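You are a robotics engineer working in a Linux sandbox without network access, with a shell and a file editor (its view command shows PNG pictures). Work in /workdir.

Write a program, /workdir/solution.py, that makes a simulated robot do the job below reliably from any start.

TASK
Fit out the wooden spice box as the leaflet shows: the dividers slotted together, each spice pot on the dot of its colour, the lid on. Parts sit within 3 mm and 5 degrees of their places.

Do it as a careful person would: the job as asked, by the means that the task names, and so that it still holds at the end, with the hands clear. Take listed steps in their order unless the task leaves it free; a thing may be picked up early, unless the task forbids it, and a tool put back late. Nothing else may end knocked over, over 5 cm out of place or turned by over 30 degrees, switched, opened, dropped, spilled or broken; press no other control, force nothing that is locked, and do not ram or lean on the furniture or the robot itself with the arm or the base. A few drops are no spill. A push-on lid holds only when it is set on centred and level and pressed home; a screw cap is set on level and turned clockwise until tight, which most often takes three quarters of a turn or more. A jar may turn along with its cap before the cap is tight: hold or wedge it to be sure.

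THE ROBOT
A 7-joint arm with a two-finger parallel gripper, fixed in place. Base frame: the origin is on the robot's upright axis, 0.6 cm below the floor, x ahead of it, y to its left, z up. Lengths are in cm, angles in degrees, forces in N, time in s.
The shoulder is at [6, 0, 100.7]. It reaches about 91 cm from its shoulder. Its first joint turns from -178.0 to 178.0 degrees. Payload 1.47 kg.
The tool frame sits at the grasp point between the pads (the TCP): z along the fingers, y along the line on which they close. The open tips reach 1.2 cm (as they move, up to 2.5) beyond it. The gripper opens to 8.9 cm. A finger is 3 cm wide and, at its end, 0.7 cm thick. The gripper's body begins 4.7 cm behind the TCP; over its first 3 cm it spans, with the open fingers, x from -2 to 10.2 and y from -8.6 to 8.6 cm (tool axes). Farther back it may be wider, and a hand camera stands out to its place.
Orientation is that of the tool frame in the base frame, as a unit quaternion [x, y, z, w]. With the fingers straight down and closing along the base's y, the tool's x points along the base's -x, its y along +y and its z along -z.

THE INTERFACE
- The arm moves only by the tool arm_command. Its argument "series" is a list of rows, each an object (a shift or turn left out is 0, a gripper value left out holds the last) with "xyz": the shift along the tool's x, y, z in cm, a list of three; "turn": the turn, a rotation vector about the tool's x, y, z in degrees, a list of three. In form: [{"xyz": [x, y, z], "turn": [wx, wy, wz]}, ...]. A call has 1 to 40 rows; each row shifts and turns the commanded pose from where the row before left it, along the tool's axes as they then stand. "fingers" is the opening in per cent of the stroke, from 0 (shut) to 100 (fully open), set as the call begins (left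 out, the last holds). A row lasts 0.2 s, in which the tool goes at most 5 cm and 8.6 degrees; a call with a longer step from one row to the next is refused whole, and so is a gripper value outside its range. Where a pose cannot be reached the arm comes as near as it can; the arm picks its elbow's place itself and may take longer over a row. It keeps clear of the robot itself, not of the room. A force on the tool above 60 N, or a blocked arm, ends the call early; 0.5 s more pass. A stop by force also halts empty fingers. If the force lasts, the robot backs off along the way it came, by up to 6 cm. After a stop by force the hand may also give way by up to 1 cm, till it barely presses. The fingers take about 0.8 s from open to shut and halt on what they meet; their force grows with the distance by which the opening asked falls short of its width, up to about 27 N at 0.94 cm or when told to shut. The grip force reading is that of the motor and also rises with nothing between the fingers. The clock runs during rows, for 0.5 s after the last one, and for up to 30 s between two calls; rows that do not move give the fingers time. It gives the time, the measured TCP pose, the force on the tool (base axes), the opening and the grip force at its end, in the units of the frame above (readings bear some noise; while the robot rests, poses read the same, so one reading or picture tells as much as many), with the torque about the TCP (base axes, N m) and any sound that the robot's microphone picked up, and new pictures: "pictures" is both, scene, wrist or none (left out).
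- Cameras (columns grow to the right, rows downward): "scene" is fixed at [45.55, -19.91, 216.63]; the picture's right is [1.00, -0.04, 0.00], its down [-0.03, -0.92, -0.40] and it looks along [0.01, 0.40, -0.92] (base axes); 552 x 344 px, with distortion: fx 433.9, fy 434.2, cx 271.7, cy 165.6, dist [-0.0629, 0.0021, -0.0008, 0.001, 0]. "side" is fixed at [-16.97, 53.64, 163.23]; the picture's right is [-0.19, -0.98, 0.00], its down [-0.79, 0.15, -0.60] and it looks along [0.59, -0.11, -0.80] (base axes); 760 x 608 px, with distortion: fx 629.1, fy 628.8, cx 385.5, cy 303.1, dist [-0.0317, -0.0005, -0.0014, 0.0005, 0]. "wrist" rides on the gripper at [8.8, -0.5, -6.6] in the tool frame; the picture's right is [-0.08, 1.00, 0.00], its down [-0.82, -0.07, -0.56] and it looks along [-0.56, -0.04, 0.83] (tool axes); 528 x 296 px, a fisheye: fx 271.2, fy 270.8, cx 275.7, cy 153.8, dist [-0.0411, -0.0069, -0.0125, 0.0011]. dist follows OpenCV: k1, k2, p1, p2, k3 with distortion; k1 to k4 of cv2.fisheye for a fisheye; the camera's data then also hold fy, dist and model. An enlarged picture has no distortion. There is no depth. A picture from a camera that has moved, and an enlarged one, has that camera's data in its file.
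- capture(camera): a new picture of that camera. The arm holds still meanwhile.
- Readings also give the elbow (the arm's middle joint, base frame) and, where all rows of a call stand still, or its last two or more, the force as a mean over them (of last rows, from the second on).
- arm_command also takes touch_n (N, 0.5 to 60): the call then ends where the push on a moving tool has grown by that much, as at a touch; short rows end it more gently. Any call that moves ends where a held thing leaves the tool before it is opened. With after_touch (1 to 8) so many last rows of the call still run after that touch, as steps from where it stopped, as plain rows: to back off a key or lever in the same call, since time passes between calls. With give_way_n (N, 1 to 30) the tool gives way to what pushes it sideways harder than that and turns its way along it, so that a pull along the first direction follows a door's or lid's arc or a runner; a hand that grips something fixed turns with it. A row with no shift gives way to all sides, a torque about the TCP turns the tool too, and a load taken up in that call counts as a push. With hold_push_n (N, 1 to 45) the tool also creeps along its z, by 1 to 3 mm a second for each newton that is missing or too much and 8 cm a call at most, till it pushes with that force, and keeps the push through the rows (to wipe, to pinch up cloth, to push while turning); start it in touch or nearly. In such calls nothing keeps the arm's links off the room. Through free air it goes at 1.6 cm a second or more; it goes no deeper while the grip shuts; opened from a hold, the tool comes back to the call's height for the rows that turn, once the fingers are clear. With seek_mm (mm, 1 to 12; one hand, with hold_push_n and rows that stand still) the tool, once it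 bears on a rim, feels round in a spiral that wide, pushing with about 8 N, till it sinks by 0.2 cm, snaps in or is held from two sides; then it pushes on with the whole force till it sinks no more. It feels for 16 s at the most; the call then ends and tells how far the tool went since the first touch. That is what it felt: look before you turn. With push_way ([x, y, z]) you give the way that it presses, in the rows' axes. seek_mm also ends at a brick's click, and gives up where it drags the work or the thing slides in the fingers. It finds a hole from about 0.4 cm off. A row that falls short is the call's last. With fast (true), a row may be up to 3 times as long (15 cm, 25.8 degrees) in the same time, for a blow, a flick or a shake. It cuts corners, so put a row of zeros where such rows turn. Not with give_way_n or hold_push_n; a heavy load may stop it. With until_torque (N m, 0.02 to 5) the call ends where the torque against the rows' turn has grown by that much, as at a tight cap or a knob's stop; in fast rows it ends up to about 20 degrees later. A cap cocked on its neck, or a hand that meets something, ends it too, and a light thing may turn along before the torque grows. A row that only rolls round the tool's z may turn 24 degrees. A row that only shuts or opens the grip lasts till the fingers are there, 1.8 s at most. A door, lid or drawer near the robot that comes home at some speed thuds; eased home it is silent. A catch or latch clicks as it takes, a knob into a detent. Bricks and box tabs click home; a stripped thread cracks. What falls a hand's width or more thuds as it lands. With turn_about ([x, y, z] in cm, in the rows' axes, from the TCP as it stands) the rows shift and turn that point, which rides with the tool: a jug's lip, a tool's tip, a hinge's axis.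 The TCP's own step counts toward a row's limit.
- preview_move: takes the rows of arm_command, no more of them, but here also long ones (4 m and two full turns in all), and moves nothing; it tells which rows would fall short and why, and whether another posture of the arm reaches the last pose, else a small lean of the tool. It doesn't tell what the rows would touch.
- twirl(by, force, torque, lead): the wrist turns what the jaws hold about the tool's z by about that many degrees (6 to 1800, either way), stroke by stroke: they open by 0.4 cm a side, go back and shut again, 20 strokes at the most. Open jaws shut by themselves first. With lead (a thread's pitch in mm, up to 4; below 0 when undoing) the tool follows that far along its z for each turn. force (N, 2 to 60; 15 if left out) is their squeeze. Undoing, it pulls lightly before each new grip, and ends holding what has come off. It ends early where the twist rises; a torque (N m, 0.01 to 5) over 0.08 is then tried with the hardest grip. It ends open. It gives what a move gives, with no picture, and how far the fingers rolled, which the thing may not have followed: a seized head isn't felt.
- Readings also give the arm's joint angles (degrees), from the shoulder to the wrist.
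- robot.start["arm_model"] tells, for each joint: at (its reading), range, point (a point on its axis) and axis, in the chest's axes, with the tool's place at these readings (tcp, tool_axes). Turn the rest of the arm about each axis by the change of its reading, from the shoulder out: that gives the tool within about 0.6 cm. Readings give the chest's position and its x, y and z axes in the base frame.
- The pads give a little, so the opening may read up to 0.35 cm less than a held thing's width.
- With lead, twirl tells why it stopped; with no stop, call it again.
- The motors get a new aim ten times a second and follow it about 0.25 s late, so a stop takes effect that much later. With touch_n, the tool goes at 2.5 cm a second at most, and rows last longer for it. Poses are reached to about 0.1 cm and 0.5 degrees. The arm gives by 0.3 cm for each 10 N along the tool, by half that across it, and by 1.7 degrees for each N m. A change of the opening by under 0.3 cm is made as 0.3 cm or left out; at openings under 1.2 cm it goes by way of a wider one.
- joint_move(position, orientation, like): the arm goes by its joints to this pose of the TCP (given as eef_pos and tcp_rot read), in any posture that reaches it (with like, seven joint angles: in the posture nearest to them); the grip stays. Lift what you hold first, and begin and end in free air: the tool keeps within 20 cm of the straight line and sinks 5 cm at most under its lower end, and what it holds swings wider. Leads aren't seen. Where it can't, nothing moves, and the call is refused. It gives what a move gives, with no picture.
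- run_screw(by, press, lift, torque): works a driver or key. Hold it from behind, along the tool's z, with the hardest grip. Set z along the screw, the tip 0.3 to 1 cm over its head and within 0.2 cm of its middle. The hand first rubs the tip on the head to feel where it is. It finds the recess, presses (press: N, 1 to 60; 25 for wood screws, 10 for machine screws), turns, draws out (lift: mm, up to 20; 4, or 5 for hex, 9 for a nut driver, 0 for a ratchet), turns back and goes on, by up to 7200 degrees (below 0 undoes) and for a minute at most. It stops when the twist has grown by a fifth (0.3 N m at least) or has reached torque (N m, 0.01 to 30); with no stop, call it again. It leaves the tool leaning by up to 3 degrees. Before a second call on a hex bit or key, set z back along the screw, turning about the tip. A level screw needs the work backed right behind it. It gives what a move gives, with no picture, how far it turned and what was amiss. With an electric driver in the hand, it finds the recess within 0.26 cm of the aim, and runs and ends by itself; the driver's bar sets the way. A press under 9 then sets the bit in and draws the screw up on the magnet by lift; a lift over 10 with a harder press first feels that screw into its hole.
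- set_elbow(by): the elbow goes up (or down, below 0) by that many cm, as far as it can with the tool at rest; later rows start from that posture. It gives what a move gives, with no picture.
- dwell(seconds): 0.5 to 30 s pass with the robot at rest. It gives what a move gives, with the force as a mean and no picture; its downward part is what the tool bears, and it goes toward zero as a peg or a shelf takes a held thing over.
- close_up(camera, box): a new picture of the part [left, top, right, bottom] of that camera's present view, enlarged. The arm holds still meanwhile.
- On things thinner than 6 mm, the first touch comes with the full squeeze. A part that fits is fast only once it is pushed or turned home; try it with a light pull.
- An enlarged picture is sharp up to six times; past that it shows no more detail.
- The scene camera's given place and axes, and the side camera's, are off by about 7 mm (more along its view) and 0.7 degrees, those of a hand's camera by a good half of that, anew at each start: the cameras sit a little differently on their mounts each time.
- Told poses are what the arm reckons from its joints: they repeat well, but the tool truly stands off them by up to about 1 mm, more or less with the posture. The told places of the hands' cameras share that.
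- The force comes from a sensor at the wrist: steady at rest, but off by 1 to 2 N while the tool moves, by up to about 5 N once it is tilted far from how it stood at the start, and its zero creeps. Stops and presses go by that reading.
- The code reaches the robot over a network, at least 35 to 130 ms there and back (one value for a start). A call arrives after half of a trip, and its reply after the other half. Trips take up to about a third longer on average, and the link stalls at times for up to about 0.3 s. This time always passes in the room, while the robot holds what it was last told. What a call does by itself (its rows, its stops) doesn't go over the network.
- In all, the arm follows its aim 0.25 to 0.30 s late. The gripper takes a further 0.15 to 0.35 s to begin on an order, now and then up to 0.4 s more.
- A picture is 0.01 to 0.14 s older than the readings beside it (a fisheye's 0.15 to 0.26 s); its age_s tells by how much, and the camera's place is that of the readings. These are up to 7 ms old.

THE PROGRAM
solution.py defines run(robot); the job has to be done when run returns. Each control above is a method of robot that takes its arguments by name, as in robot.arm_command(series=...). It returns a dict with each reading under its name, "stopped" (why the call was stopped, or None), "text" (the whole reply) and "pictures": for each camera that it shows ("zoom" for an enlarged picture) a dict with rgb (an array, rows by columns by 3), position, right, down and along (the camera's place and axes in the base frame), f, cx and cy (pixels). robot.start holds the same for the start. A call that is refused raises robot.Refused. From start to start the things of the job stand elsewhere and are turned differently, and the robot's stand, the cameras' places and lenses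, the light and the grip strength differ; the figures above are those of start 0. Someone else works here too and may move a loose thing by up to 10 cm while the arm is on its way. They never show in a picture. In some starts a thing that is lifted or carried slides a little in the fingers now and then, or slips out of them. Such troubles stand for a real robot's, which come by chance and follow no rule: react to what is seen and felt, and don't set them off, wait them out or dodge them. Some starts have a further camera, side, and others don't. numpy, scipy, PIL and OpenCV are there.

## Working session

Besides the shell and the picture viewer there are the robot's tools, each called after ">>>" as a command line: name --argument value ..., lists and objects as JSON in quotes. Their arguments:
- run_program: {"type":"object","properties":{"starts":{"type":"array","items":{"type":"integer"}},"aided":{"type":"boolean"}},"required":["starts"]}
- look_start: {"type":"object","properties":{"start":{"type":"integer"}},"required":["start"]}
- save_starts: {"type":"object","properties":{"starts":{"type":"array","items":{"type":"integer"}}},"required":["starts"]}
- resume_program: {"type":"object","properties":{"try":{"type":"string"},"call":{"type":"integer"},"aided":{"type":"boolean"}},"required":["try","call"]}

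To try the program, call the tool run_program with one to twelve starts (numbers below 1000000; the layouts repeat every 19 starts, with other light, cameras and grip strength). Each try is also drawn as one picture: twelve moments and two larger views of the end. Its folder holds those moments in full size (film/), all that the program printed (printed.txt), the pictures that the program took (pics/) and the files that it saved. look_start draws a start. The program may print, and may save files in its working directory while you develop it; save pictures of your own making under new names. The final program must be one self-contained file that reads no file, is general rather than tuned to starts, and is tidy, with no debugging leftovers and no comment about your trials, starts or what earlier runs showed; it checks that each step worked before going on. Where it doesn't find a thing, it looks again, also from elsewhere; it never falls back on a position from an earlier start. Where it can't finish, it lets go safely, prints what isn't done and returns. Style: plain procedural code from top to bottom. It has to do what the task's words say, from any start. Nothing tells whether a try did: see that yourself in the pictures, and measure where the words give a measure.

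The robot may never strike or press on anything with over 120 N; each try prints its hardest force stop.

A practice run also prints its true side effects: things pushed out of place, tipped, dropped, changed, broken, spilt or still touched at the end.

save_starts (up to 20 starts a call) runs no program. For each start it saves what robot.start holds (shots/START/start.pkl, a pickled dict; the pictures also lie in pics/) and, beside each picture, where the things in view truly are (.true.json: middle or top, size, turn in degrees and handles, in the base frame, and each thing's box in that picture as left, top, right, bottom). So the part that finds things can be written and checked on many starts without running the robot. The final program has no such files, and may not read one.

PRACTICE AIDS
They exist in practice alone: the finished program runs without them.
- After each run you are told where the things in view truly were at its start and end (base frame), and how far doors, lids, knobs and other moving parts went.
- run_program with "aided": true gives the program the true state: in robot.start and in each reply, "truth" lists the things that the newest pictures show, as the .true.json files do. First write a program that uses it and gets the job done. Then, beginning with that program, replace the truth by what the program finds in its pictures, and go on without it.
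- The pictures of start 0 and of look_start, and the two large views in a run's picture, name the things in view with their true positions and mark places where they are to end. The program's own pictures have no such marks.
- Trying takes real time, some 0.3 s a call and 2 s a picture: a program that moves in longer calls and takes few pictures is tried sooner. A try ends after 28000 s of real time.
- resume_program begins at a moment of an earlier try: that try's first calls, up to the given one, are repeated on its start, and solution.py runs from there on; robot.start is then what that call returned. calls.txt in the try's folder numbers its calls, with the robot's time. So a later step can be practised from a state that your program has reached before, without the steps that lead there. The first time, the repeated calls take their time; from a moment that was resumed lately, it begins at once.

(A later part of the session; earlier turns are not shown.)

```bash
cd /workdir && cat src/30_box.py src/40_parts.py src/45_fallen.py
```

```text
# ---------------------------------------------------------------- the box

def solids_of(part, frame):
    return [moved(frame, solid) for solid in part.solids]


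def dot_edges(view, box, solids=()):
    edges = np.vstack([circle_edge(dot_of(colour), DOT_RADIUS, 32, np.subtract(COLOURS["floor"], rgb))
                       for colour, rgb in SPICES.items()])
    wall = block((WALL_IN - 0.2, WALL_OUT), (-WALL_OUT, WALL_OUT), (0, WALL_TOP))
    walls = [moved(box @ side, wall) for side in four_sides()]
    return edges[in_sight(view, moved(box, edges[:, 0]), [*solids, *walls])]


def wall_edges(view, box, solids):
    """The outline of the wooden walls against the floor and against the surroundings."""
    edges = []
    for side in four_sides():
        eye = moved(inv(box @ side), place(view.camera))
        inner = (WALL_IN, 0 if eye[0] < WALL_IN else WALL_TOP)
        outer = max([(WALL_OUT, WALL_TOP), (BOX_HALF, LEDGE_TOP), (BOX_HALF, -FLOOR)],
                    key=lambda corner: (corner[0] - eye[0]) / (eye[2] - corner[1]))
        cells = np.add.outer((-PITCH, 0, PITCH), np.linspace(-1.8, 1.8, 5)).ravel()
        for (x, z), ys, sign in ((inner, cells, -1), (outer, np.linspace(-9.5, 9.5, 20), 1)):
            edges.append(edge(moved(side, block([x], ys, [z])), sign * side[:3, 0], 0.3 * side[:3, 1], COOLER))
    edges = np.vstack(edges)
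    return edges[in_sight(view, moved(box, edges[:, 0]), solids)]


def box_pattern(fitted):
    """The box from above, with some parts in it."""
    x, y = grid(WALL_OUT, WALL_OUT, 2)
    pattern = np.where((np.maximum(abs(x), abs(y)) < WALL_IN)[..., None], COLOURS["floor"], COLOURS["wood"])
    for colour, rgb in SPICES.items():
        pattern[np.hypot(x - dot_of(colour)[0], y - dot_of(colour)[1]) < DOT_RADIUS] = rgb
    for part in fitted:
        local = moved(inv(part.seat), np.dstack([x, y, 0 * x]))
        distance = abs(local[..., 1]) if part.kind == "divider" else norm(local[..., :2], axis=-1)
        pattern[distance < part.width / 2] = {**SPICES, **COLOURS}[part.colour]
    return tinted(cv2.GaussianBlur(np.float32(pattern), (0, 0), 0.8))


def spot_empty_box(view):
    """Looks for the nine dots anywhere in a picture, at any height at which a table may be."""
    eye, along = place(view.camera), view.camera[:3, 2]
    matches = []
    for height in (66, 72, 78, 84):
        distance = (eye[2] - height) / max(-along[2], 0.5)
        matches += search(view, np.r_[(eye + along * distance)[:2], height], min(75, 0.6 * distance),
                          range(0, 360, 10), box_pattern([]), 2, tinted, method=cv2.TM_CCOEFF_NORMED)
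    score, box = max(matches, key=lambda entry: entry[0])
    box, (share,) = fit([view], box, dot_edges, (9, 9, 15, 0, 0, 15), (1.2, 0.9, 0.6, 0.5))
    return box if score > 0.4 and share > 0.6 else None


def find_box(job):
    """Finds the box with the fixed cameras or the hand's, moving the arm aside in between."""
    start = job.robot.start["pictures"]
    heading = outward(job, place(job.tool))
    high = max(job.tool[2, 3], job.shoulder[2] + 14)
    rise_to(job, high)
    for swing in (0, 45, -45, -90, 90):
        goal = hand(moved(level(job.shoulder, heading + swing), (36, 0, high - job.shoulder[2])), heading + swing, 40)
        try:
            note(job, job.robot.joint_move(position=place(goal).tolist(), like=posture(job, goal).tolist(),
                                           orientation=Rotation.from_matrix(goal[:3, :3]).as_quat().tolist()))
        except job.robot.Refused:
            continue
        set_fingers(job, OPEN)
        for camera in sorted(start):
            height, width = start[camera]["rgb"].shape[:2]
            box = spot_empty_box(look(job, 45) if camera == "wrist" else close_up(job, camera, (0, 0, width, height)))
            if box is not None:
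                job.box, job.table = box, box[2, 3] - FLOOR
                if calibrate(job):
                    return True
                rise_to(job, high)
    return False


def calibrate(job):
    """Works out the box's pose and how the hand camera truly sits, from the dots seen from several sides."""
    sightings = []
    for distance, turn, lean in ((36, 0, 15), (28, -80, 0), (30, -60, 30), (21, 0, 0), (30, 60, 30), (28, 80, 0)):
        view = look_at(job, place(job.box), distance, turn, lean)
        if view is None:
            continue
        box, (share,) = fit([view], job.box, dot_edges, (3, 3, 3, 2, 2, 5), (1.2, 0.6, 0.3, 0.2))
        if share < 0.8:
            box, sightings = spot_empty_box(view), []
            if box is None:
                return False
            box, (share,) = fit([view], box, dot_edges, (3, 3, 3, 2, 2, 5))
        job.box, job.table = level(place(box), yaw_of(box)), box[2, 3] - FLOOR
        sightings.append((view, box))
    if len(sightings) < 4:
        return False
    dots = np.array([dot_of(colour) for colour in SPICES])

    def misses(values):
        error, box = pose(values[:3], values[3:6]), job.box @ level(values[6:9], values[9])
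        return np.concatenate([values[:6] / 2] + [
            (pixels(view, moved(view.camera @ inv(view.camera @ error) @ box, dots))
             - pixels(view, moved(seen, dots))).ravel() for view, seen in sightings])

    result = least_squares(misses, np.zeros(10), loss="soft_l1")
    if result.fun.std() > 1.5:
        return False
    job.camera_error = job.camera_error @ pose(result.x[:3], result.x[3:6])
    job.box = job.box @ level(result.x[6:9], result.x[9])
    job.table = job.box[2, 3] - FLOOR
    learn_colours(job, sightings)
    print("cal", result.x, result.fun.std(), place(job.box), yaw_of(job.box))  # DEV
    return True


def learn_colours(job, sightings):
    """Takes the spices' colours from the dots, and the other colours as this light and camera tint them."""
    seen = {colour: np.median([colours_at(view, moved(box, dot_of(colour) + ring(12))) for view, box in sightings],
                              axis=(0, 1)) for colour in SPICES}
    cast = np.sum(list(seen.values()), axis=0) / np.sum(list(SPICES.values()), axis=0)
    job.colours = {**seen, **{colour: cast * rgb for colour, rgb in COLOURS.items()}}


# ---------------------------------------------------------------- seeing the parts

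def unlike(job, rgb, colour):
    """How far colours in a picture are from a named colour as this camera shows it."""
    return norm(tinted(rgb) - tinted(job.colours[colour]), axis=-1)


def divider_edges(part, eye):
    """The long edges of a divider's top, and the outline of its ends."""
    xs = np.linspace(-9.0, 9.0, 46)
    xs = xs[abs(abs(xs) - PITCH / 2) > 0.7]
    inward = np.negative(COOLER if part.colour == "pale" else (0, 1, 0.5))
    edges = []
    for sign in (-1, 1):
        edges.append(edge(block(xs, [sign * DIVIDER_THICK / 2], [0]), (0, sign, 0), (0.2, 0, 0)))
        x, z = max([(DIVIDER_HALF - 0.4, 0), (DIVIDER_HALF, -0.4), (DIVIDER_HALF, 0.4 - DIVIDER_HIGH)],
                   key=lambda corner: (corner[0] - sign * eye[0]) / (eye[2] - corner[1]))
        edges.append(edge(block([sign * x], np.linspace(-0.18, 0.18, 7), [z]), (-sign, 0, 0), (0, 0.05, 0), inward))
    return edges


def part_edges(view, part, frame, hidden=()):
    """The edges of a part's top that are in sight."""
    eye = moved(inv(frame), place(view.camera))
    if part.kind == "pot":
        edges = [circle_edge((0, 0, 0), POT_MOUTH, 72, (1, 1, 1))]
    elif part.kind == "lid":
        edges = [edge(moved(side, block([x], np.linspace(-8.5, 8.5, 24), [0])), sign * side[:3, 0], 0.35 * side[:3, 1])
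                 for side in four_sides() for x, sign in ((LID_WINDOW, -1), (BOX_HALF, 1))]
        knob = circle_edge(UP * (KNOB_HIGH - 0.5), KNOB_RADIUS, 48) * np.c_[[1, -1, 1, 1]]
        edges.append(knob[knob[:, 1] @ eye > 0])
    else:
        edges = divider_edges(part, eye)
    edges = np.vstack(edges)
    return edges[in_sight(view, moved(frame, edges[:, 0]), hidden)]


def box_edges(job, view, box, hidden=()):
    """The edges of the box and of the pots in it that are in sight."""
    solids = [*hidden, *(solid for part in job.fitted for solid in solids_of(part, box @ part.seat))]
    edges = [dot_edges(view, box, solids), wall_edges(view, box, solids)]
    for part in job.fitted:
        if part.kind == "pot":
            rim = circle_edge(place(part.sits), POT_MOUTH, 24, (1, 1, 1))
            edges.append(rim[in_sight(view, moved(box, rim[:, 0]), hidden)])
    return np.vstack(edges)


def track_box(job, view, hidden=()):
    """Brings the box's pose up to date from a picture; False if it is not where it was."""
    box, (share,) = fit([view], job.box, lambda view, box: box_edges(job, view, box, hidden), (0.2, 0.2, 0, 0, 0, 0.5))
    print("  box", share, place(inv(job.box) @ box), wrap(yaw_of(box) - yaw_of(job.box)))  # DEV
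    if share > 0.45:
        job.box = box
    return share > 0.45


def find_box_again(job):
    """Looks for the box round the place where it was."""
    print("EVENT refind")  # DEV
    for turn in (0, 70, -70):
        view = look_at(job, place(job.box), 38, turn, 22)
        if view is None:
            continue
        (_, top), = search(view, moved(job.box, UP * 2.5), 14, yaw_of(job.box) + np.arange(-44, 45, 2),
                           box_pattern(job.fitted), 2, tinted, method=cv2.TM_CCOEFF_NORMED)
        box, (share,) = fit([view], raised(top, -2.5), lambda view, box: box_edges(job, view, box),
                            (1, 1, 0, 0, 0, 4), (0.9, 0.6, 0.3, 0.2))
        if share > 0.5:
            job.box = box
            return True
    return False


def measure(job, views, part, guess, freedom):
    """The exact pose of a part near a guess, or None if the pictures don't show it there."""
    best, best_score = None, 0.45
    nudges = np.diag(freedom)[np.array(freedom) > (0.2, 0.2, 0.2, 2, 2, 2)]
    for nudge in [np.zeros(6), *nudges, *-nudges, *2 * nudges, *-2 * nudges]:
        frame, shares = fit(views, guess @ pose(nudge[:3], nudge[3:]), lambda view, frame: part_edges(view, part, frame),
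                            freedom, (0.35, 0.2, 0.12))
        score = shares.min() - 0.02 * (norm(place(frame) - place(guess)) / max(*freedom[:3], 0.25)) ** 2
        if score > best_score:
            best, best_score = frame, score + 0.02
        if best_score > 0.8:
            break
    print("  see", part.name, best_score - .02, *(() if best is None else (place(inv(guess) @ best), turn_of(inv(guess) @ best))))  # DEV
    return best


def spot_rings(view, middle, reach, radius):
    """Level rings within reach of a point and as high as it, the clearest first."""
    image, points = plan(view, level(middle), reach + radius + 0.5, 8)
    slopes = np.stack(np.gradient(cv2.GaussianBlur(shade(image), (0, 0), 0.6), axis=(1, 0)), axis=-1)
    votes = 0
    for spoke in ring(32)[:16, :2]:
        across, along = (norm(slopes @ way, axis=-1) for way in (spoke, spoke[::-1] * (1, -1)))
        vote = maximum_filter((across - along) / (across + along + 0.04), 2)
        for sign in (-8, 8):
            votes += np.roll(vote, np.int32(np.round(sign * radius * spoke)), axis=(1, 0)) / 32
    peaks = (votes == maximum_filter(votes, 25)) & (votes > 0.52) & (norm(points - middle, axis=-1) < reach)
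    peaks &= in_sight(view, points)
    return [level(point) for point in points[peaks][np.argsort(-votes[peaks])]]


def hue(rgb):
    """Colours on a scale on which the camera's white balance matters little."""
    return np.log(rgb + 8 + 0.8 * np.mean(rgb, axis=-1, keepdims=True)) @ [[1, -0.3, 0.05], [-1, -0.3, 0.05], [0, 0.6, 0.05]]


def spot_pots(job, view, colour, middle, reach):
    """Upright pots of one colour. The nine colours are shared out among the pots in sight; the others are noted."""
    pots = spot_rings(view, middle, reach, POT_MOUTH + 0.03)
    spice = np.vstack([ring(12) * 0.6, ring(12) * 1.2]) - UP * 0.3
    hues = [hue(np.median(colours_at(view, moved(pot, spice)), axis=0)) for pot in pots]
    gaps = np.reshape([norm(seen - hue(job.colours[name])) for seen in hues for name in SPICES], (-1, len(SPICES)))
    shared = dict(zip(*linear_sum_assignment(np.minimum(gaps, 0.3) ** 2)))
    wanted = list(SPICES).index(colour)
    print("  pots", len(hues), [round(float(gaps[k]), 2) for k in shared.items()])  # DEV
    picked = [index for index in np.argsort(gaps[:, wanted])
              if shared.get(index, wanted) == wanted and gaps[index, wanted] < 0.2]
    job.pots = [pot for index, pot in enumerate(pots) if index not in picked]
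    return [pots[index] for index in picked]


def spot_dividers(job, view, colour, middle, reach):
    """Upright dividers of one colour: narrow stripes of that colour and of the right length."""
    def stripes(rgb):
        shades = shade(rgb)
        contrast = np.min([norm(shades - np.roll(shades, step, axis=0), axis=2) for step in (-3, 3)], axis=0)
        return contrast / (contrast + 0.1) / (1 + (unlike(job, rgb, colour) / 0.25) ** 4)

    x, _ = grid(DIVIDER_HALF + 3, 0, 5)
    pattern = np.where(abs(x) < DIVIDER_HALF, 1, -1) / np.sum(abs(x) < DIVIDER_HALF)
    matches = search(view, middle, reach, np.arange(0, 180, 1.5), pattern, 5, stripes, 3)
    print("  dividers", [round(float(score), 2) for score, _ in matches])  # DEV
    return [frame for score, frame in matches if score > 0.55]


def spot_lids(job, view, middle, reach):
    """Brass rings of the knob's size with a square frame round them."""
    def outlines(rgb):
        sizes = norm(np.gradient(shade(rgb), axis=(1, 0)), axis=-1)
        return np.dstack((sizes - sizes[::-1]) / (sizes.sum(axis=0) + 0.05))

    x, y = grid(BOX_HALF + 1, BOX_HALF + 1, 4)
    sides = sum((abs(abs(x) - half) < 0.25) & (abs(y) < half) for half in (LID_WINDOW, BOX_HALF))
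    pattern = np.dstack([sides, sides.T]) / sides.sum() / 2
    matches = [search(view, place(knob) - UP * KNOB_HIGH, 0.5, np.arange(0, 90, 1.5), pattern, 4, outlines)[0]
               for knob in spot_rings(view, middle + UP * KNOB_HIGH, reach, KNOB_RADIUS - 0.07)
               if norm(hue(colours_at(view, moved(knob, ring(8) * 0.6)).mean(axis=0)) - hue(job.colours["brass"])) < 0.2]
    return [frame for score, frame in matches if score > 0.25]


def is_fitted(job, part, frame):
    """Whether a pose is that of a like part which is in its seat already."""
    stretch = (6, 1, 1) if part.kind == "divider" else 1
    return any(norm(place(inv(job.box @ other.seat) @ frame) / stretch) < 1.5 and tilt_of(frame) < 30
               for other in job.fitted if other.kind == part.kind)


def spot(job, view, part, middle, reach=24):
    """Where a picture seems to show a part standing within reach of a point."""
    floor = np.r_[middle[:2], job.table]
    if part.kind == "pot":
        frames = spot_pots(job, view, part.colour, floor + UP * (TRAY_FLOOR + POT_HIGH), reach)
    elif part.kind == "lid":
        frames = spot_lids(job, view, floor + UP * LID_HIGH, reach)
    else:
        frames = spot_dividers(job, view, part.colour, floor + UP * (REST_FLOOR + DIVIDER_HIGH), reach)
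    return [frame for frame in frames if not is_fitted(job, part, frame)]


# ---------------------------------------------------------------- seeing a part that has fallen

def marks_of(part):
    """Marks on a part: place, way along an edge (none for a patch of colour), the normals of the faces
    that meet there, and the mark's weight when both of them are in sight."""
    x, y, z, none = *np.eye(3), np.zeros(3)
    marks = []
    if part.kind == "pot":
        spokes = ring(16)
        for before, spoke, after in zip(np.roll(spokes, 1, axis=0), spokes, np.roll(spokes, -1, axis=0)):
            rim = POT_RADIUS * spoke
            marks += [(0.98 * rim, np.cross(z, spoke), z, spoke, 1), (rim - POT_HIGH * z, np.cross(z, spoke), -z, spoke, 0.7),
                      (0.5 * rim, none, z, z, 0.6)]
            marks += [(rim - depth * z, z, before + spoke, spoke + after, 0) for depth in (0.7, 1.7, 2.7, 3.7)]
    elif part.kind == "lid":
        for out, along in product(ring(4), (-8, -4, 0, 4, 8)):
            way = np.cross(z, out)
            marks += [(BOX_HALF * out + along * way, way, z, out, 1), (LID_WINDOW * out + along * way, way, z, z, 1),
                      (BOX_HALF * out + along * way - LID_HIGH * z, way, -z, out, 0)]
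        for spoke in ring(10):
            marks += [(KNOB_RADIUS * spoke + (KNOB_HIGH - 0.5) * z, np.cross(z, spoke), z, spoke, 0),
                      (0.6 * spoke + (KNOB_HIGH - 0.5) * z, none, z, z, 1)]
    else:
        notch = (0.4, 1.1) if part.colour == "pale" else (1.9, 2.6)
        for face, sign in product((y, -y), (1, -1)):
            middle = DIVIDER_THICK / 2 * face - DIVIDER_HIGH / 2 * z
            for along in (-8.7, -6.9, -5, -1.7, 0, 1.7, 5, 6.9, 8.7):
                marks += [(middle + along * x + sign * DIVIDER_HIGH / 2 * z, x, face, sign * z, 0.8),
                          (middle + along * x + sign * z, none, face, face, 0.6),
                          (along * x + (sign - 1) * DIVIDER_HIGH / 2 * z, none, sign * z, sign * z, 0.2)]
            marks += [(middle + sign * DIVIDER_HALF * x + up * z, z, face, sign * x, 0.4) for up in (-0.8, 0, 0.8)]
            marks += [(DIVIDER_THICK / 2 * face + (sign * PITCH / 2 + side) * x - depth * z, z, face, face, 0.7)
                      for side, depth in product((-0.36, 0.36), notch)]
    return [np.float32(column) for column in zip(*marks)]


def evidence(job, view, part, hidden):
    """Maps of a picture's edges in twelve directions and of the part's colour: a coarse and a fine set."""
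    slopes = np.stack(np.gradient(cv2.GaussianBlur(shade(view.rgb), (0, 0), 1), axis=(1, 0)), axis=-1)
    sizes = [norm(slopes @ way[:2], axis=-1) for way in ring(24)]
    maps = [np.maximum(sizes[index + 6] - 1.5 * sizes[index], 0) / (sizes[index + 6] + 0.04) for index in range(12)]
    gap = norm(hue(view.rgb) - hue(job.colours[part.colour]), axis=-1)
    maps = np.float32(np.dstack(maps + [1 / (1 + (gap / 0.12) ** 4)]))
    sets = []
    for layers in (cv2.blur(cv2.dilate(maps, np.ones((5, 5))), (7, 7)), cv2.GaussianBlur(maps, (0, 0), 0.8)):
        layers = layers - cv2.blur(layers, (81, 81))
        sets.append(layers * clear_of(view, hidden)[..., None])
    return sets


def likeness(views, maps, marks, frames):
    """How well each of many poses agrees with the pictures."""
    total = np.zeros(len(frames))
    for view, layers in zip(views, maps):
        local = np.float32(inv(view.camera) @ frames).transpose(1, 0, 2)[:3]
        points, ways, first, second = (local[..., :3] @ column.T for column in marks[:4])
        points += local[..., 3:]
        first, second = (np.sum(points * normals, axis=0) < 0 for normals in (first, second))
        rays = points[:2] / points[2]
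        direction = np.rint(np.arctan2(*(ways[:2] - rays * ways[2])[::-1]) * (12 / np.pi)).astype(int) % 12
        columns, rows = (np.clip(ray * view.f + middle + 0.5, 0, size - 1).astype(int)
                         for ray, middle, size in zip(rays, view.middle, layers.shape[1::-1]))
        found = layers[rows, columns, np.where(marks[1].any(axis=1), direction, 12)]
        total += np.sum(found * np.where(first & second, marks[4], first ^ second), axis=1)
    return total / len(views)


def poses(places, turns):
    frames = np.tile(np.eye(4), (len(places), 1, 1))
    frames[:, :3, :3], frames[:, :3, 3] = turns.as_matrix(), places
    return frames


def ways_to_lie(job, part, where, count):
    """Random poses in which a part may have come to rest round a point."""
    chance = job.chance
    roll = np.where(chance.random(count) < 0.3, chance.uniform(-180, 180, count), chance.choice([-90, 0, 90], count))
    spread, heights, pitch = {"pot": (9, 2.3 + chance.exponential(1, count), 0),
                              "divider": (5, chance.uniform(0.3, 5.6, count), 7),
                              "lid": (3, chance.uniform(1.7, 7, count), 6)}[part.kind]
    if part.kind == "lid":
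        roll = chance.normal(0, pitch, count)
    turns = Rotation.from_euler("ZYX", np.c_[chance.uniform(0, 360, count), chance.normal(0, pitch, count), roll], True)
    return poses(np.c_[chance.normal(where[:2], spread, (count, 2)), job.table + heights], turns)


def shaken(job, views, maps, marks, part, frame, size):
    """Improves a pose by trying small changes, and the part turned over; gives the score and the pose."""
    for _ in range(3):
        shakes = job.chance.normal(0, size, (100, 6)) * (job.chance.random((100, 6)) < 0.5) * part.shake
        shakes[:2] = 0
        shakes[1, 3] = 0 if part.kind == "lid" else 180
        batch = frame @ poses(shakes[:, :3], Rotation.from_rotvec(shakes[:, 3:], degrees=True))
        scores = likeness(views, maps, marks, batch)
        frame = batch[scores.argmax()]
    return scores.max(), frame


def spot_fallen(job, views, part, where):
    """Scores and poses at which some pictures show a part, however it lies; the best come first."""
    hidden = [moved(job.box, dot_of(colour) + drum(DOT_RADIUS + 0.2, 0, 0)) for colour in SPICES]
    hidden += [moved(pot, drum(POT_RADIUS + 0.25, -0.4, 0)) for pot in job.pots]
    coarse, fine = zip(*(evidence(job, view, part, hidden if part.kind == "pot" else []) for view in views))
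    marks = marks_of(part)
    marks[0][:, 2] += part.high / 2
    chosen = job.chance.permutation(len(marks[0]))[:45]
    frames = []
    for _ in range(250):
        batch = ways_to_lie(job, part, where, 2000)
        batch = batch[np.argsort(-likeness(views, coarse, [column[chosen] for column in marks], batch))[:100]]
        frames += list(batch[np.argsort(-likeness(views, coarse, marks, batch))[:2]])
    for size, maps, count in ((0.5, coarse, 120), (0.3, coarse, 60), (0.2, fine, 30), (0.1, fine, 15), (0.05, fine, 8)):
        found = [shaken(job, views, maps, marks, part, frame, size) for frame in frames]
        scores, frames = [], []
        for score, frame in sorted(found, key=lambda entry: -entry[0]):
            known = any(norm((frame - other)[:3, 2:] * (2, 1)) < 0.7 for other in frames)
            if len(frames) < count and not known and not is_fitted(job, part, frame @ pose(UP * part.high / 2)):
                scores.append(score)
                frames.append(frame)
    patches = [column[~marks[1].any(axis=1)] for column in marks]
    print("  fallen", [(round(float(score), 1), round(float(likeness(views, fine, patches, frame[None])[0]), 1), round(tilt_of(frame))) for score, frame in zip(scores, frames)])  # DEV
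    return [(score, frame @ pose(UP * part.high / 2)) for score, frame in zip(scores, frames)
            if part.kind == "pot" or likeness(views, fine, patches, frame[None])[0] > 0.8]
```

```bash
cd /workdir && cat src/50_handle.py src/60_recover.py src/80_begin.py
```

```text
# ---------------------------------------------------------------- taking a part

def prism_of(part, frame):
    """A standing part as an obstacle: the pose of its top, its half sizes and the radius of its corners."""
    return frame, {"divider": (DIVIDER_HALF, DIVIDER_THICK / 2, 0), "pot": (0, 0, POT_RADIUS),
                   "lid": (BOX_HALF, BOX_HALF, 0)}[part.kind]


def obstacles_known(job):
    prisms = [prism_of(part, job.box @ part.seat) for part in job.fitted]
    prisms += [(pot, (0, 0, POT_RADIUS)) for pot in job.pots]
    for side, (outer, top) in product(four_sides(), ((WALL_OUT, WALL_TOP), (BOX_HALF, LEDGE_TOP))):
        prisms.append((job.box @ side @ pose(((WALL_IN + outer) / 2, 0, top)), ((outer - WALL_IN) / 2, outer, 0)))
    return prisms


def room_at(points, prisms):
    """The least gap, up to 1 cm, between some points and some obstacles."""
    gaps = [1.0]
    for frame, sizes in prisms:
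        local = (points - frame[:3, 3]) @ frame[:3, :3]
        beyond = np.abs(local[:, :2]) - sizes[:2]
        aside = norm(np.maximum(beyond, 0), axis=1) + np.minimum(beyond.max(axis=1), 0) - sizes[2]
        gaps.append(np.maximum(aside, local[:, 2]).min())
    return min(gaps)


def room_for_hand(job, goal, opening, prisms):
    """The least gap between the hand at a pose and the table or some obstacles."""
    fingers = [(x, sign * (opening / 2 + out), tip_reach(opening) - back)
               for x in (-1.5, -0.5, 0.5, 1.5) for sign in (-1, 1) for back, out in FINGER_OUTLINE]
    body = moved(goal, np.vstack([block((-2, 2), np.linspace(-7, 7, 6), [-4.7]), block((6, 10.2), (-3, 0, 3), [-4.7]),
                                  block([-4.5], (-3, 0, 3), (-9, -13, -17))]))
    return min(room_at(np.vstack([moved(goal, fingers), body]), prisms), body[:, 2].min() - job.table - 1.6)


def grip_pose(part, frame, yaw, lean):
    """Where the hand holds a part to seat it: the finger tips stay above the dividers and walls of the box."""
    facing = frame @ level((0, 0, 0), yaw - yaw_of(frame))
    if part.kind == "pot":
        return facing @ hand((0, 0, -1.05), 0, lean) @ pose((0, 0, -tip_reach(part.width) - 0.02 * lean))
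    if part.kind == "lid":
        return facing @ hand((0, 0, KNOB_HIGH - 0.7), 0, lean) @ pose((0, 0, -1.3))
    return facing @ hand((1.0, 0, -0.8), 0, lean) @ pose((0, 0, -1.4))


def in_hand(part, frame, grip):
    """A part's pose in the hand. A pot is round, so its frame is turned to face the camera."""
    held = inv(grip) @ frame
    if part.kind == "pot":
        held = held @ level((0, 0, 0), bearing(held[0, :2]))
    held[1, 3] -= moved(held, -UP * part.high / 2)[1]
    return held


def seats_for(job, part, held, spare):
    """The ways round that a held part can be seated within the arm's reach."""
    seats = [part.seat @ level((0, 0, 0), turn) for turn in part.turns]
    return [seat for seat in seats
            if all(in_reach(job, raised(job.box @ seat @ inv(held), up), spare) for up in (0, part.entry))]


def choose_grip(job, part, frame):
    """The hand's best pose on a standing part, or None if it is out of reach."""
    heading, prisms = outward(job, place(frame)), obstacles_known(job)
    yaws = [yaw_of(frame), yaw_of(frame) + 180] if part.kind == "divider" else heading + np.arange(-130, 131, 10)
    choices = []
    for yaw, spare in product(yaws, (1.2, 0.4)):
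        for lean in range(21 if part.kind == "lid" else 0, 66, 3):
            grip = grip_pose(part, frame, yaw, lean)
            if (all(in_reach(job, raised(grip, up), spare) for up in (0, 7))
                    and seats_for(job, part, in_hand(part, frame, grip), spare)):
                cost = abs(wrap(yaw - heading)) + 6 * lean - 200 * spare
                if part.kind == "pot":
                    towards_box = abs(wrap(yaw - bearing(place(job.box) - place(frame))))
                    cost += 1.5 * towards_box - 500 * room_for_hand(job, grip, part.opening + 0.4, prisms)
                choices.append((cost, yaw, lean))
                break
    return grip_pose(part, frame, *min(choices)[1:]) if choices else None


def approach(job, part, view, frame):
    """Brings the open fingers over a part, looking again on the way; gives the part's pose and the grip, or None."""
    turning = 0 if part.kind == "pot" else 2
    frame = measure(job, [view], part, frame, (0.3, 0.3, 0, 0, 0, turning))
    grip = None if frame is None else choose_grip(job, part, frame)
    if grip is None:
        return None
    set_fingers(job, part.opening)
    for height in (next(up for up in (14, 12, 10, 7) if in_reach(job, raised(grip, up), 0.4)), HOVER):
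        if not travel(job, raised(grip, height)):
            return None
        seen = measure(job, [view, look(job)], part, frame, (0.2, 0.2, 0.25, 0, 0, turning))
        if seen is None:
            return None
        frame, grip = seen, seen @ inv(frame) @ grip
    return frame, grip


def holds(job):
    return job.holding is not None and abs(job.readings["width"] - job.holding) < 0.35


def way_out(grip):
    """The steepest way up that leads along the pads."""
    way = UP - grip[:3, 1] * grip[2, 1]
    return way / norm(way)


def let_go(job, opening=None):
    set_fingers(job, opening or job.holding + 0.7)
    job.holding = None
    shift_by(job, way_out(job.tool) * HOVER, 0.8)


def lift(job, part, held):
    """Lifts a gripped part to the height at which it is carried; gives its pose in the hand, or None."""
    if holds(job):
        shift_by(job, UP * 2, 0.5)
        lowest = np.vstack(solids_of(part, job.tool @ held))[:, 2].min()
        rise_to(job, job.tool[2, 3] + (job.box @ part.seat)[2, 3] - part.high + part.entry - lowest)
    return held if holds(job) else None


def pick_up(job, part, frame, grip, width):
    """Takes a part from under the open fingers; gives its pose in the hand, or None."""
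    opening, way = job.readings["width"], way_out(grip)
    job.left_at = place(frame)
    if glide(job, pose(way * HOVER) @ grip):
        shift_by(job, -way * HOVER, LEAST_SHIFT, touch_n=3.5)
    print("  reach", norm(place(job.tool) - place(grip)))  # DEV
    job.shut_on = norm(place(job.tool) - place(grip)) < 0.7
    if job.shut_on:
        set_fingers(job, SHUT)
        job.holding = width
        print("  grip", job.readings["width"], place(in_hand(part, frame, job.tool)), 180 - tilt_of(grip), job.readings["force"])  # DEV
    held = lift(job, part, in_hand(part, frame, job.tool))
    if held is None:
        print("EVENT missed", part.name)  # DEV
        let_go(job, opening)
    return held


def take_standing(job, part, middle):
    """Looks for a part that stands near a point and takes it; gives whether it was there, and its pose in the hand."""
    view = look_at(job, middle, 37)
    for frame in spot(job, view, part, middle) if view else []:
        found = approach(job, part, view, frame)
        if found:
            job.sources[part.kind].append(place(frame))
            return True, pick_up(job, part, *found, part.width)
    rise_to(job, job.table + 30)
    return False, None


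# ---------------------------------------------------------------- seating a part

def choose_seat(job, part, held):
    """Of the ways round that a part may sit, the one that suits the arm best."""
    def cost(seat):
        goal = job.box @ seat @ inv(held)
        return abs(wrap(yaw_of(goal) - yaw_of(job.tool))) + abs(wrap(yaw_of(goal) - outward(job, place(goal))))

    return min(seats_for(job, part, held, 1.0) or seats_for(job, part, held, 0) or [part.seat], key=cost)


def look_in_hand(job, part, held, freedom):
    """Measures a held part and the box in one picture; gives the pose in the hand and whether the box was there."""
    view = look(job, 45 if part.kind == "lid" else 32)
    frame = measure(job, [view], part, view.tool @ held, freedom)
    if frame is None:
        print("EVENT unseen in hand")  # DEV
        frame = view.tool @ held
    return inv(view.tool) @ frame, track_box(job, view, solids_of(part, frame))


def line_up(job, part, seat, held):
    """Steers a held part over its seat by eye; gives its pose in the hand, or None if it or the box is gone."""
    freedom = {"divider": (0, 0.1, 0, 0, 0, 0.5), "pot": (0.4, 0.1, 0.3, 0, 0, 0), "lid": (0.3, 0.3, 0.2, 1, 1, 2)}
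    if part.kind == "divider":  # its end shows clearly against the floor, but not against the wall
        if not glide(job, raised(job.box @ seat, part.entry + 0.3) @ inv(held) @ pose((-4, 0, 0)), 2.5):
            return None
        held, _ = look_in_hand(job, part, held, (0.5, 0.1, 0, 0, 0, 0.5))
    for attempt in range(8):
        if not glide(job, raised(job.box @ seat, part.entry) @ inv(held), 2.5) or not holds(job):
            return None
        held, box_seen = look_in_hand(job, part, held, freedom[part.kind])
        off = np.vstack(solids_of(part, job.tool @ held)) - np.vstack(solids_of(part, job.box @ seat))
        print("  off", norm(off[:, :2], axis=1).max(), place(inv(job.box @ seat) @ job.tool @ held), turn_of(inv(job.box @ seat) @ job.tool @ held))  # DEV
        if not box_seen:
            if not find_box_again(job) or not travel(job, raised(job.box @ seat, part.entry) @ inv(held)):
                return None
        elif norm(off[:, :2], axis=1).max() < part.play * (1 + attempt / 4):
            return held
    return None


def rub_in(job):
    """Moves a part that has caught on an edge round in small circles, under a light push."""
    circles = [pose(radius * spoke) @ job.aim for radius in (0.2, 0.3) for spoke in ring(12)]
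    follow(job, [job.aim] * 4 + circles + [job.aim] * 3, hold_push_n=3, push_way=(-job.aim[2, :3]).tolist())


def put_in(job, part, held):
    """Carries a part to its seat and lets it go there; False if it did not go in."""
    seat = choose_seat(job, part, held)
    for attempt in range(5):
        lined_up = line_up(job, part, seat, held) if holds(job) else None
        job.left_at = place(job.tool)
        if lined_up is None:
            continue
        held = lined_up
        home = (job.box @ seat @ inv(held))[2, 3]
        feel_down(job, home - 0.2, 3.5)
        print("  down", job.tool[2, 3] - home, job.readings["force"], job.readings["wrist_torque"])  # DEV
        if job.tool[2, 3] > home + part.engaged and holds(job):
            rub_in(job)
            feel_down(job, min(home, job.tool[2, 3]) - LEAST_SHIFT, 3.5)
            print("EVENT rubbed", part.name, job.tool[2, 3] - home)  # DEV
        if job.tool[2, 3] < home + part.engaged:
            let_go(job)
            return True
        rise_to(job, home + part.entry)
    return False


def press_home(job, part):
    """Presses on the middle of a seated part with the shut fingers; tells whether it is down."""
    top = moved(job.box @ part.seat, UP * (KNOB_HIGH if part.kind == "lid" else 0))
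    goal = hand(top + UP * tip_reach(SHUT), yaw_of(job.tool))
    glide(job, raised(goal, 3))
    set_fingers(job, SHUT)
    if not feel_down(job, goal[2, 3] - 0.9, 3):
        follow(job, [job.aim] * 10, hold_push_n=10)
    proud = job.tool[2, 3] - goal[2, 3]
    print("  press", proud, job.readings["force"])  # DEV
    rise_to(job, goal[2, 3] + HOVER)
    return abs(proud) < 0.4


def is_seated(job, part):
    """Looks at a part's seat and tells whether the part is there."""
    for attempt in range(2):
        view = look_at(job, place(job.box @ part.seat), 22 if part.kind == "pot" else 30, lean=20)
        if view and (part.kind == "lid" or track_box(job, view, solids_of(part, job.box @ part.seat))):
            frame = measure(job, [view], part, job.box @ part.seat, (0.3, 0.3, 0, 0, 0, 0 if part.kind == "pot" else 2))
            if frame is None:
                return False
            part.sits = inv(job.box) @ frame
            off = place(inv(part.seat) @ part.sits)
            return (abs(off[1]) if part.kind == "divider" else norm(off)) < 0.2
        if not find_box_again(job):
            break
    return False


# ---------------------------------------------------------------- righting a part that has fallen

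def set_down(job, goal):
    """Carries a held part over a pose of the hand, lowers it until it touches and lets it go."""
    there = travel(job, raised(goal, 3))
    job.left_at = place(job.tool)
    if there and holds(job):
        feel_down(job, goal[2, 3] - 1, 3)
    done = holds(job) and abs(job.tool[2, 3] - goal[2, 3]) < 1.5
    print("  set down", there, job.tool[2, 3] - goal[2, 3], job.readings["joint angles"])  # DEV
    if there or not holds(job):
        let_go(job)
    return done


def lean_to_stand(held):
    """The lean of the hand at which a held pot will drop onto its base, or None."""
    lean = min(range(-20, 59, 2), key=lambda lean: max(tilt_of(hand((0, 0, 0), 0, lean) @ held), 8) + 0.1 * abs(lean))
    return lean if tilt_of(hand((0, 0, 0), 0, lean) @ held) < 36 else None


def pot_grips(job, part, frame):
    """Ways to take a fallen pot, as cost, pose of the hand and width: round its wall, or else by its ends."""
    tilt, mouth = tilt_of(frame), bearing(frame[:3, 2])
    ways = [(turn, part.width, depth, 0.8) for depth in (2.2, 1.2, 0.3)
            for turn in (range(0, 360, 30) if abs(tilt - 90) > 75 else (0, 180))]
    if abs(tilt - 90) < 20:
        ways += [(turn, part.high, 2.2, past) for turn in (-90, 90) for past in (0.5, -0.9)]
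    grips = []
    for (turn, width, depth, past), lean in product(ways, range(-25, 56, 5)):
        grip = hand(moved(frame, -UP * depth), mouth + turn, lean) @ pose((0, 0, past - tip_reach(width)))
        held = inv(grip) @ frame
        stand = lean_to_stand(held)
        left = 70 if stand is None else tilt_of(hand((0, 0, 0), 0, stand) @ held) + 0.2 * abs(stand)
        grips.append((left + 0.5 * abs(lean) - 10 * (depth + past), grip, width))
    return grips


def stand_up(job, part, held):
    """Sets a pot on the empty divider rest: on its base, or else lying with its mouth towards the robot."""
    middle = (np.min(job.sources["divider"], axis=0) + np.max(job.sources["divider"], axis=0)) / 2
    heading = outward(job, middle)
    yaw, lean = heading + np.copysign(45, wrap(yaw_of(job.box) + 90 - heading)), lean_to_stand(held)
    if lean is None:
        lean = min(range(-20, 59, 2), key=lambda lean: abs(tilt_of(hand(middle, 0, lean) @ held) - 90) + 0.3 * abs(lean))
        if abs(lean) < 25:
            yaw = heading + 180 - bearing((hand(middle, 0, lean) @ held)[:3, 2])
    for nearer in range(5):
        goal = hand(moved(level(middle, heading), (-nearer, 0, 0)), yaw, lean) @ pose(-moved(held, -UP * part.high / 2))
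        goal = raised(goal, job.table + REST_FLOOR - moved(goal @ held, drum(POT_RADIUS, -POT_HIGH, 0))[:, 2].min())
        if in_reach(job, raised(goal, 10)):
            break
    print("EVENT stand", lean, round(tilt_of(goal @ held)))  # DEV
    set_down(job, goal)


def upper_face(frame):
    """The middle of the broad face that a fallen divider shows."""
    return frame @ pose((0, 0, -DIVIDER_HIGH / 2), (np.copysign(90, -frame[2, 1]), 0, 0)) @ pose(UP * DIVIDER_THICK / 2)


def divider_grips(job, part, frame):
    """Ways to take a divider that lies flat by its long edges, as cost, pose of the hand and width."""
    grips = []
    for along, turn, lean in product((0, -5.5, 5.5, -8.4, 8.4), (0, 180), (0, -10, 10, 20, 30)):
        grip = upper_face(frame) @ hand((along, 0, -0.85), turn, lean) @ pose((0, 0, -tip_reach(part.high)))
        grip = raised(grip, 0.02 * abs(lean))
        grips.append((2 * abs(along) + 2 * abs(lean) + 0.05 * abs(wrap(yaw_of(grip) - outward(job, place(grip)))),
                      grip, part.high))
    return grips


def scoop(job, part, held):
    """Lays a flat divider across a corner of the box, then tips up its top edge with a finger and grips that."""
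    heading = outward(job, place(job.box))
    corner = min((job.box @ side @ level((0, 0, 0), 45) for side in four_sides()),
                 key=lambda corner: abs(abs(wrap(yaw_of(corner) - heading)) - 80)) @ pose((8.7, 0, WALL_TOP))
    goals = [corner @ pose(UP * DIVIDER_THICK / 2, (0, -90, 0)) @ level((0, 0, 0), turn) @ inv(held) for turn in (-90, 90)]
    if not set_down(job, max(goals, key=tilt_of)):
        return None
    opening = 3.7
    grip = min((corner @ pose(turn=(0, -45, 0)) @ hand((opening / 2 - 0.35, 0, tip_reach(opening) - 1.6), turn)
                for turn in (-90, 90)), key=lambda grip: abs(wrap(yaw_of(grip) - heading))) @ pose((1, 0, 0))
    set_fingers(job, opening)
    way = way_out(grip)
    if travel(job, pose(way * HOVER) @ grip) and shift_by(job, -way * HOVER, LEAST_SHIFT, touch_n=4):
        shift_by(job, UP * 1.4, LEAST_SHIFT)
        set_fingers(job, SHUT)
        job.holding = part.width
    print("EVENT scoop", job.readings["width"], job.readings["joint angles"])  # DEV
    held = lift(job, part, inv(grip_pose(part, np.eye(4), 0, 0)))
    if held is None:
        let_go(job, opening)
    return held


def ranked(job, grips, prisms):
    """The grips that are in reach and leave room for the hand, the best first and no two at the same spot."""
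    kept = []
    rooms = [room_for_hand(job, grip, width + 0.9, prisms) for _, grip, width in grips]
    for room, (_, grip, width) in sorted(zip(rooms, grips), key=lambda entry: entry[1][0] - 40 * min(entry[0], 0.6)):
        if (room > -0.1 and all(in_reach(job, raised(grip, up), 0.6) for up in (0, 10))
                and all(norm((grip - other)[:3, 1::2]) > 1.3 for other, _ in kept)):
            kept.append((grip, width))
    return kept


def drag_clear(job, part, frame, prisms):
    """Drags a fallen part with the finger tips to where the fingers can get at it."""
    flat = part.kind == "divider"
    top = upper_face(frame) if flat else level(moved(frame, -UP * part.high / 2) + UP * POT_RADIUS, bearing(frame[:3, 2]) + 90)
    outline = block(np.linspace(-9.5, 9.5, 20), (-1.4, -0.7, 0, 0.7, 1.4), [0]) if flat else ring(16) * 2.2 - UP * 2
    shifts = [top[:3, :3] @ shift for shift in job.chance.permutation([(4.5, 0, 0), (-4.5, 0, 0), (0, 1.5, 0), (0, -1.5, 0)])]
    shift = max(shifts, key=lambda shift: (room_at(moved(top, outline) + shift, prisms) > 0, len(
        ranked(job, (divider_grips if flat else pot_grips)(job, part, pose(shift) @ frame), prisms)) > 0))
    heading = outward(job, place(top))
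    yaw = heading + wrap(yaw_of(top) - heading, 180)
    goal = hand(place(top) + UP * tip_reach(SHUT), yaw)
    print("EVENT drag", top[:3, :3].T @ shift)  # DEV
    set_fingers(job, SHUT)
    if travel(job, raised(goal, HOVER)) and not feel_down(job, goal[2, 3] - 0.7, 3):
        follow(job, [job.aim] * 4 + [pose(shift * step / 12) @ job.aim for step in range(1, 13)], hold_push_n=3)
    shift_by(job, UP * HOVER, 0.8)


def take_fallen(job, part, middle):
    """Looks from all sides for a part that lies near a point, and takes it or leaves it better placed.

    Gives whether it was there, and its pose in the hand if it is held ready for its seat.
    """
    set_fingers(job, OPEN)
    views = [look_at(job, middle, 37)] + [look_at(job, middle, 38, turn, -11) for turn in range(-150, 151, 60)]
    views = [view for view in views if view]
    if len(views) < 4:
        return False, None
    others = {other.colour: other for other in parts_in_order() if other.kind != "pot" or other.name == part.name}
    standing = [prism_of(other, frame) for other in others.values() for frame in spot(job, views[0], other, middle)]
    found = [frame for score, frame in spot_fallen(job, views, part, middle) if score > part.plain]
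    if not found:
        return False, None
    frame = found[0]
    job.left_at = place(frame)
    print("EVENT fallen", part.name, round(tilt_of(frame)))  # DEV
    prisms = obstacles_known(job) + [prism for prism in standing if room_at(moved(frame, [-UP * part.high / 2]), [prism]) == 1]
    upright = part.kind == "lid" or part.kind == "divider" and tilt_of(frame) < 48
    if upright:
        grips = [(grip, part.width) for grip in [choose_grip(job, part, frame)] if grip is not None]
    else:
        grips = ranked(job, (pot_grips if part.kind == "pot" else divider_grips)(job, part, frame), prisms)
    for grip, width in grips[:3]:
        set_fingers(job, part.opening if upright else width + 0.9)
        if not travel(job, pose(way_out(grip) * HOVER) @ grip):
            continue
        held = pick_up(job, part, frame, grip, width)
        if held is not None and not upright:
            return True, (stand_up if part.kind == "pot" else scoop)(job, part, held)
        if held is not None or job.shut_on:
            return True, held
    if not upright:
        drag_clear(job, part, frame, prisms)
    return True, None


# ---------------------------------------------------------------- the job

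def begin(robot):
    """Everything that the steps share: the arm's state and what is known of the things so far."""
    start = robot.start
    job = SimpleNamespace(robot=robot, model=start["arm_model"], chest=pose(start["chest position"]),
                          camera_error=np.eye(4), box=None, table=None, holding=None, left_at=None, fitted=[], pots=[],
                          sources={"divider": [], "pot": [], "lid": []}, chance=np.random.default_rng(0))
    note(job, start)
    job.chest[:3, :3] = np.array(start["chest axes"]).T
    job.shoulder = moved(job.chest, job.model["point"][1])
    job.mount = inv(job.tool) @ told_camera(start["pictures"]["wrist"])
    return job


def fetch(job, part):
    """Seeks a part where it was left, then all round the box; gives whether it was found, and its pose in the hand."""
    lookouts = sorted(moved(job.box, LOOKOUTS),
                      key=lambda point: -sum(norm(point - source) < 18 for source in job.sources[part.kind]))
    plans = [(take, point) for take in (take_standing, take_fallen) for point in lookouts]
    if job.left_at is not None:
        point = np.r_[job.left_at[:2], job.table + 2]
        plans = [(take_standing, point)] * (part.kind != "divider") + [(take_fallen, point)] + plans
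    for take, point in plans:
        found, held = take(job, part, point)
        if found:
            return True, held
    return False, None


def fit_part(job, part):
    """Fetches a part, seats it and checks it, starting over where a step fails."""
    for attempt in range(12):
        print("PART", part.name, attempt, job.readings["time"])  # DEV
        found, held = fetch(job, part)
        if held is not None and put_in(job, part, held):
            if (part.kind == "pot" or press_home(job, part)) and is_seated(job, part):
                job.left_at = None
                return True
            print("EVENT unseated", part.name)  # DEV
        if not found or holds(job):
            break
        job.holding = None
    return False


def run(robot):
    job = begin(robot)
    parts = parts_in_order()
    if find_box(job):
        for part in parts:
            if not fit_part(job, part):
                break
            job.fitted.append(part)
        rise_to(job, job.table + 25)
    missing = [part.name for part in parts[len(job.fitted):]]
    print("Not done: " + ", ".join(missing) if missing else "The spice box is fitted out.")
```

```bash
cd /workdir && cat dev/hook.py; ls dev; cat score.py; cat o.sh; cat logs.py; cat runs/015_start1/out.txt | cut -c1-220 | head -120; ls runs
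```

```text
import pickle, traceback, builtins
np.set_printoptions(precision=2, suppress=True, linewidth=200)
class Rec:
    def __init__(s, r):
        s.r = r; s.start = r.start; s.Refused = r.Refused; s.n = 0
        s.f = open('log.pkl', 'wb'); s.put('start', {}, r.start)
    def put(s, name, k, r):
        d = dict(r); d['pictures'] = {c: {a: b for a, b in p.items() if a != 'rgb'} for c, p in r.get('pictures', {}).items()}
        pickle.dump((name, k, d), s.f); s.f.flush()
    def __getattr__(s, name):
        def call(**k):
            s.n += 1
            try: r = getattr(s.r, name)(**k)
            except s.Refused as e:
                s.put(name, k, {'refused': str(e)}); print('REFUSED', name, e); raise
            s.put(name, k, r)
            odd = [l for l in r['text'].split('\n') if name != 'close_up' and not l.startswith(('mean force', 'time', 'eef', 'tcp', 'force', 'wrist_t', 'width', 'grip_f', 'joint', 'elbow', 'chest')) and 'as much as was asked' not in l]
            if odd: print('  !!', odd)
            return r
        return call
_rec = [None]; _out = [None]
def print(*a):
    if _out[0] is None: _out[0] = open('out.txt', 'w')
    builtins.print(f'[{_rec[0].n}]', *[round(float(x), 3) if isinstance(x, (float, np.floating)) else x for x in a], file=_out[0], flush=True)
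def _wrap(fn):
    def go(robot):
        _rec[0] = Rec(robot)
        try: fn(_rec[0])
        except Exception:
            print(traceback.format_exc()); builtins.print('CRASH')
    return go
_fit = fit; _ff = [None]; _views = {}
def fit(views, guess, model, freedom, reaches=(0.6, 0.3, 0.15)):
    r = _fit(views, guess, model, freedom, reaches)
    if _ff[0] is None: _ff[0] = open('fits.pkl', 'wb')
    import sys
    L = sys._getframe(1).f_locals
    for view, share in zip(views, r[1]):
        pickle.dump(dict(n=view.n, ns=[v.n for v in views], who=sys._getframe(1).f_code.co_name, by=sys._getframe(2).f_code.co_name, view={k: v for k, v in vars(view).items() if k != 'rgb'}, guess=guess, freedom=freedom, pose=r[0], share=share, edges=np.float32(model(view, r[0])),
                     part=L.get('part'), job={k: v for k, v in vars(L['job']).items() if k in ('box', 'table', 'colours')} if 'job' in L else None), _ff[0]); _ff[0].flush()
    return r
_close_up = close_up
def close_up(*a):
    v = _close_up(*a); v.n = _rec[0].n
    return v
_look = look
def look(job, *a):
    v = _look(job, *a)
    with open('views.pkl', 'ab') as f: pickle.dump(({k: x for k, x in vars(v).items() if k != 'rgb'}, {k: x for k, x in vars(job).items() if k not in ('robot', 'readings')}), f)
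    return v
_state.py
full.py
hook.py
survey.py
x.py
import sys,glob,re,numpy as np,logs
from lib import *
for d in sorted(sum([glob.glob(f'runs/{a}_*') for a in sys.argv[1:]],[]),key=lambda d:(d[:8],int(d.split('start')[1]))):
    L=logs.read(d);T=[r['truth'] for _,_,r in L if r.get('truth') and any('wooden' in t['name'] for t in r['truth'])]
    o=open(d+'/out.txt').read();w={}
    if T:
        T=T[-1];b=[t for t in T if 'wooden' in t['name']][0];B=level(np.subtract(b['centre'],(0,0,1.2)),yaw_of(logs.views(d)[max(logs.views(d))][1]['box']))
        for p in parts_in_order():
            c=moved(B@p.seat,(0,0,{'pot':-2.2,'divider':-1.5,'lid':-.35}[p.kind]))
            e=min([norm(c-t['centre']) for t in T if p.kind in t['name'] and (p.colour in t['name'] or p.kind=='lid')]+[99]);w[p.kind]=round(float(max(w.get(p.kind,0),e)),2)
    ev=[];part=''
    for l in o.split('\n'):
        n=l[1:l.find(']')]
        if 'PART' in l: part=' '.join(l.split()[2:-2])
        if 'left the tool' in l or 'DROP' in l and not any(part+'@' in e and 'drop' in e for e in ev): ev.append(f'drop {part}@{n}')
        if ' down ' in l and float(l.split()[2])>1.3: ev.append(f'block {part}@{n}:{l.split()[2]}')
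        if 'REFUSED' in l: ev.append('refused@'+n)
        if 'EVENT' in l: ev.append(l.split('EVENT')[1].strip()+'@'+n)
    print(d[5:],w,'reach',o.count('out of reach'),ev,o.strip().split('\n')[-1][:50])
#!/bin/bash
sed 's/  */ /g; s/\[ /[/g' runs/$1/out.txt | awk -F'[][]' -v a=$2 -v b=$3 '$2>=a && $2<=b' | grep -v -e "${4:-xxxx}" | cut -c1-110
import pickle
def read(d):
    f=open(d+'/log.pkl','rb');L=[]
    while True:
        try: L.append(pickle.load(f))
        except EOFError: return L
import cv2, numpy as np
from types import SimpleNamespace as NS
def fits(d):
    f=open(d+'/fits.pkl','rb');L=[]
    while True:
        try: x=pickle.load(f)
        except EOFError: return L
        x=NS(**x);x.d=d;x.job=NS(**x.job) if x.job else None;L.append(x)
import functools,glob
@functools.lru_cache(None)
def pics(d):
    ns=[i for i,l in enumerate(read(d)) if l[0]=='close_up']
    return dict(zip(ns[::-1],sorted(glob.glob(d+'/pics/*zoom.png'),key=lambda f:-int(f.split('/')[-1].split('_')[0]))))
def view(x):
    v=NS(**x.view);v.rgb=np.float32(cv2.imread(pics(x.d)[x.n])[...,::-1]);return v
@functools.lru_cache(None)
def views(d):
    f=open(d+'/views.pkl','rb');V={}
    while True:
        try: v,j=pickle.load(f);V[v['n']]=(v,j)
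        except EOFError: return V
def at(d,n):
    v,j=views(d)[n];return view(NS(view=v,d=d,n=n)),NS(**j)
def draw(v,items,g=.7):
    from lib import pixels,moved
    im=np.uint8(255*(v.rgb[...,::-1]/255)**g).copy()
    for (P,E),c in zip(items,[(0,0,255),(0,255,0),(255,0,255),(255,255,0)]*5):
        for p in pixels(v,moved(P,E[:,0])): cv2.circle(im,tuple(np.int32(p*16)),10,c,-1,cv2.LINE_AA,4)
    return im
def sheet(ims,cols=4,out='pics/m.png'):
    h=max(i.shape[0] for i in ims);w=max(i.shape[1] for i in ims);cols=min(cols,len(ims))
    M=np.zeros((-(-len(ims)//cols)*h,cols*w,3),np.uint8)
    for k,i in enumerate(ims): M[k//cols*h:k//cols*h+i.shape[0],k%cols*w:k%cols*w+i.shape[1]]=i
    cv2.imwrite(out,M)
if __name__=='__main__':
    import sys,glob
    ims=[]
    for a in sys.argv[1:]:
        if not a.isdigit(): d='runs/'+a;F=fits(d);continue
        X=[x for x in F if x.n==int(a)]
        X=list({(x.who,x.part and x.part.name):x for x in sorted(X,key=lambda x:x.share)}.values())
        im=draw(view(X[0]),[(x.pose,x.edges) for x in X]) if X else np.uint8(255*(cv2.imread(pics(d)[int(a)])/255)**.7)
        cv2.putText(im,d[5:]+' '+a,(3,12),0,.45,(0,255,255),1);ims.append(im)
    sheet(ims,4 if len(ims)!=6 else 3)
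[1]   !! ['taken']
[2] PART left dark divider 0 164.9
[19]   dividers [0.8, 0.66, 0.3]
[19]   dividers [0.68, 0.64, 0.59]
[19]   fallen [(22.9, 4.9, 99), (19.9, 5.1, 73), (18.7, 3.1, 1), (16.7, 5.5, 125), (14.7, 2.3, 98), (14.6, 4.7, 58), (13.8, 3.6, 100), (13.4, 3.8, 153)]
[19] EVENT fallen left dark divider 99
[24]   reach 0.13
[25]   grip 2.99 [-0.04  1.5   2.08] 8.885 [1.3, 0.8, 1.6]
[31]   set down True 0.244 [16.0, 42.0, 18.7, 85.0, -15.0, 55.4, 30.7]
[40] EVENT scoop 0.65 [-12.8, 47.0, 37.9, 95.5, 27.2, 42.2, -13.9]
[43]   see left dark divider 0.788 [-0.04 -0.1   0.  ] [-0.    0.    0.22]
[43]   box 0.979 [0.07 0.06 0.  ] 0.065
[45]   see left dark divider 0.825 [-0.  0.  0.] [0.   0.   0.01]
[45]   box 0.987 [-0.02  0.    0.  ] 0.019
[45]   off 0.038 [-0.01 -0.02  4.8 ] [-0.16 -0.15  0.07]
[46]   down 3.981 [0.7, 0.4, 0.4] [-0.03, 0.05, 0.0]
[48] EVENT rubbed left dark divider 0.951
[54]   press -0.155 [-2.3, -1.9, 10.3]
[58]   box 0.993 [-0.04 -0.19  0.  ] -0.101
[58]   see left dark divider 0.911 [ 0.25 -0.01  0.  ] [ 0.    0.   -0.02]
[58] True
002_start0
004_start0
005_start0
006_start10
006_start12
006_start14
006_start2
006_start4
006_start5
006_start7
006_start9
007_start2
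007_start4
007_start7
008_start2
009_start2
010_start2
010_start7
011_start0
011_start1
011_start3
011_start4
011_start5
011_start6
012_start0
012_start1
012_start6
012_start8
013_start6
014_start11
014_start13
014_start15
014_start16
015_start1
```

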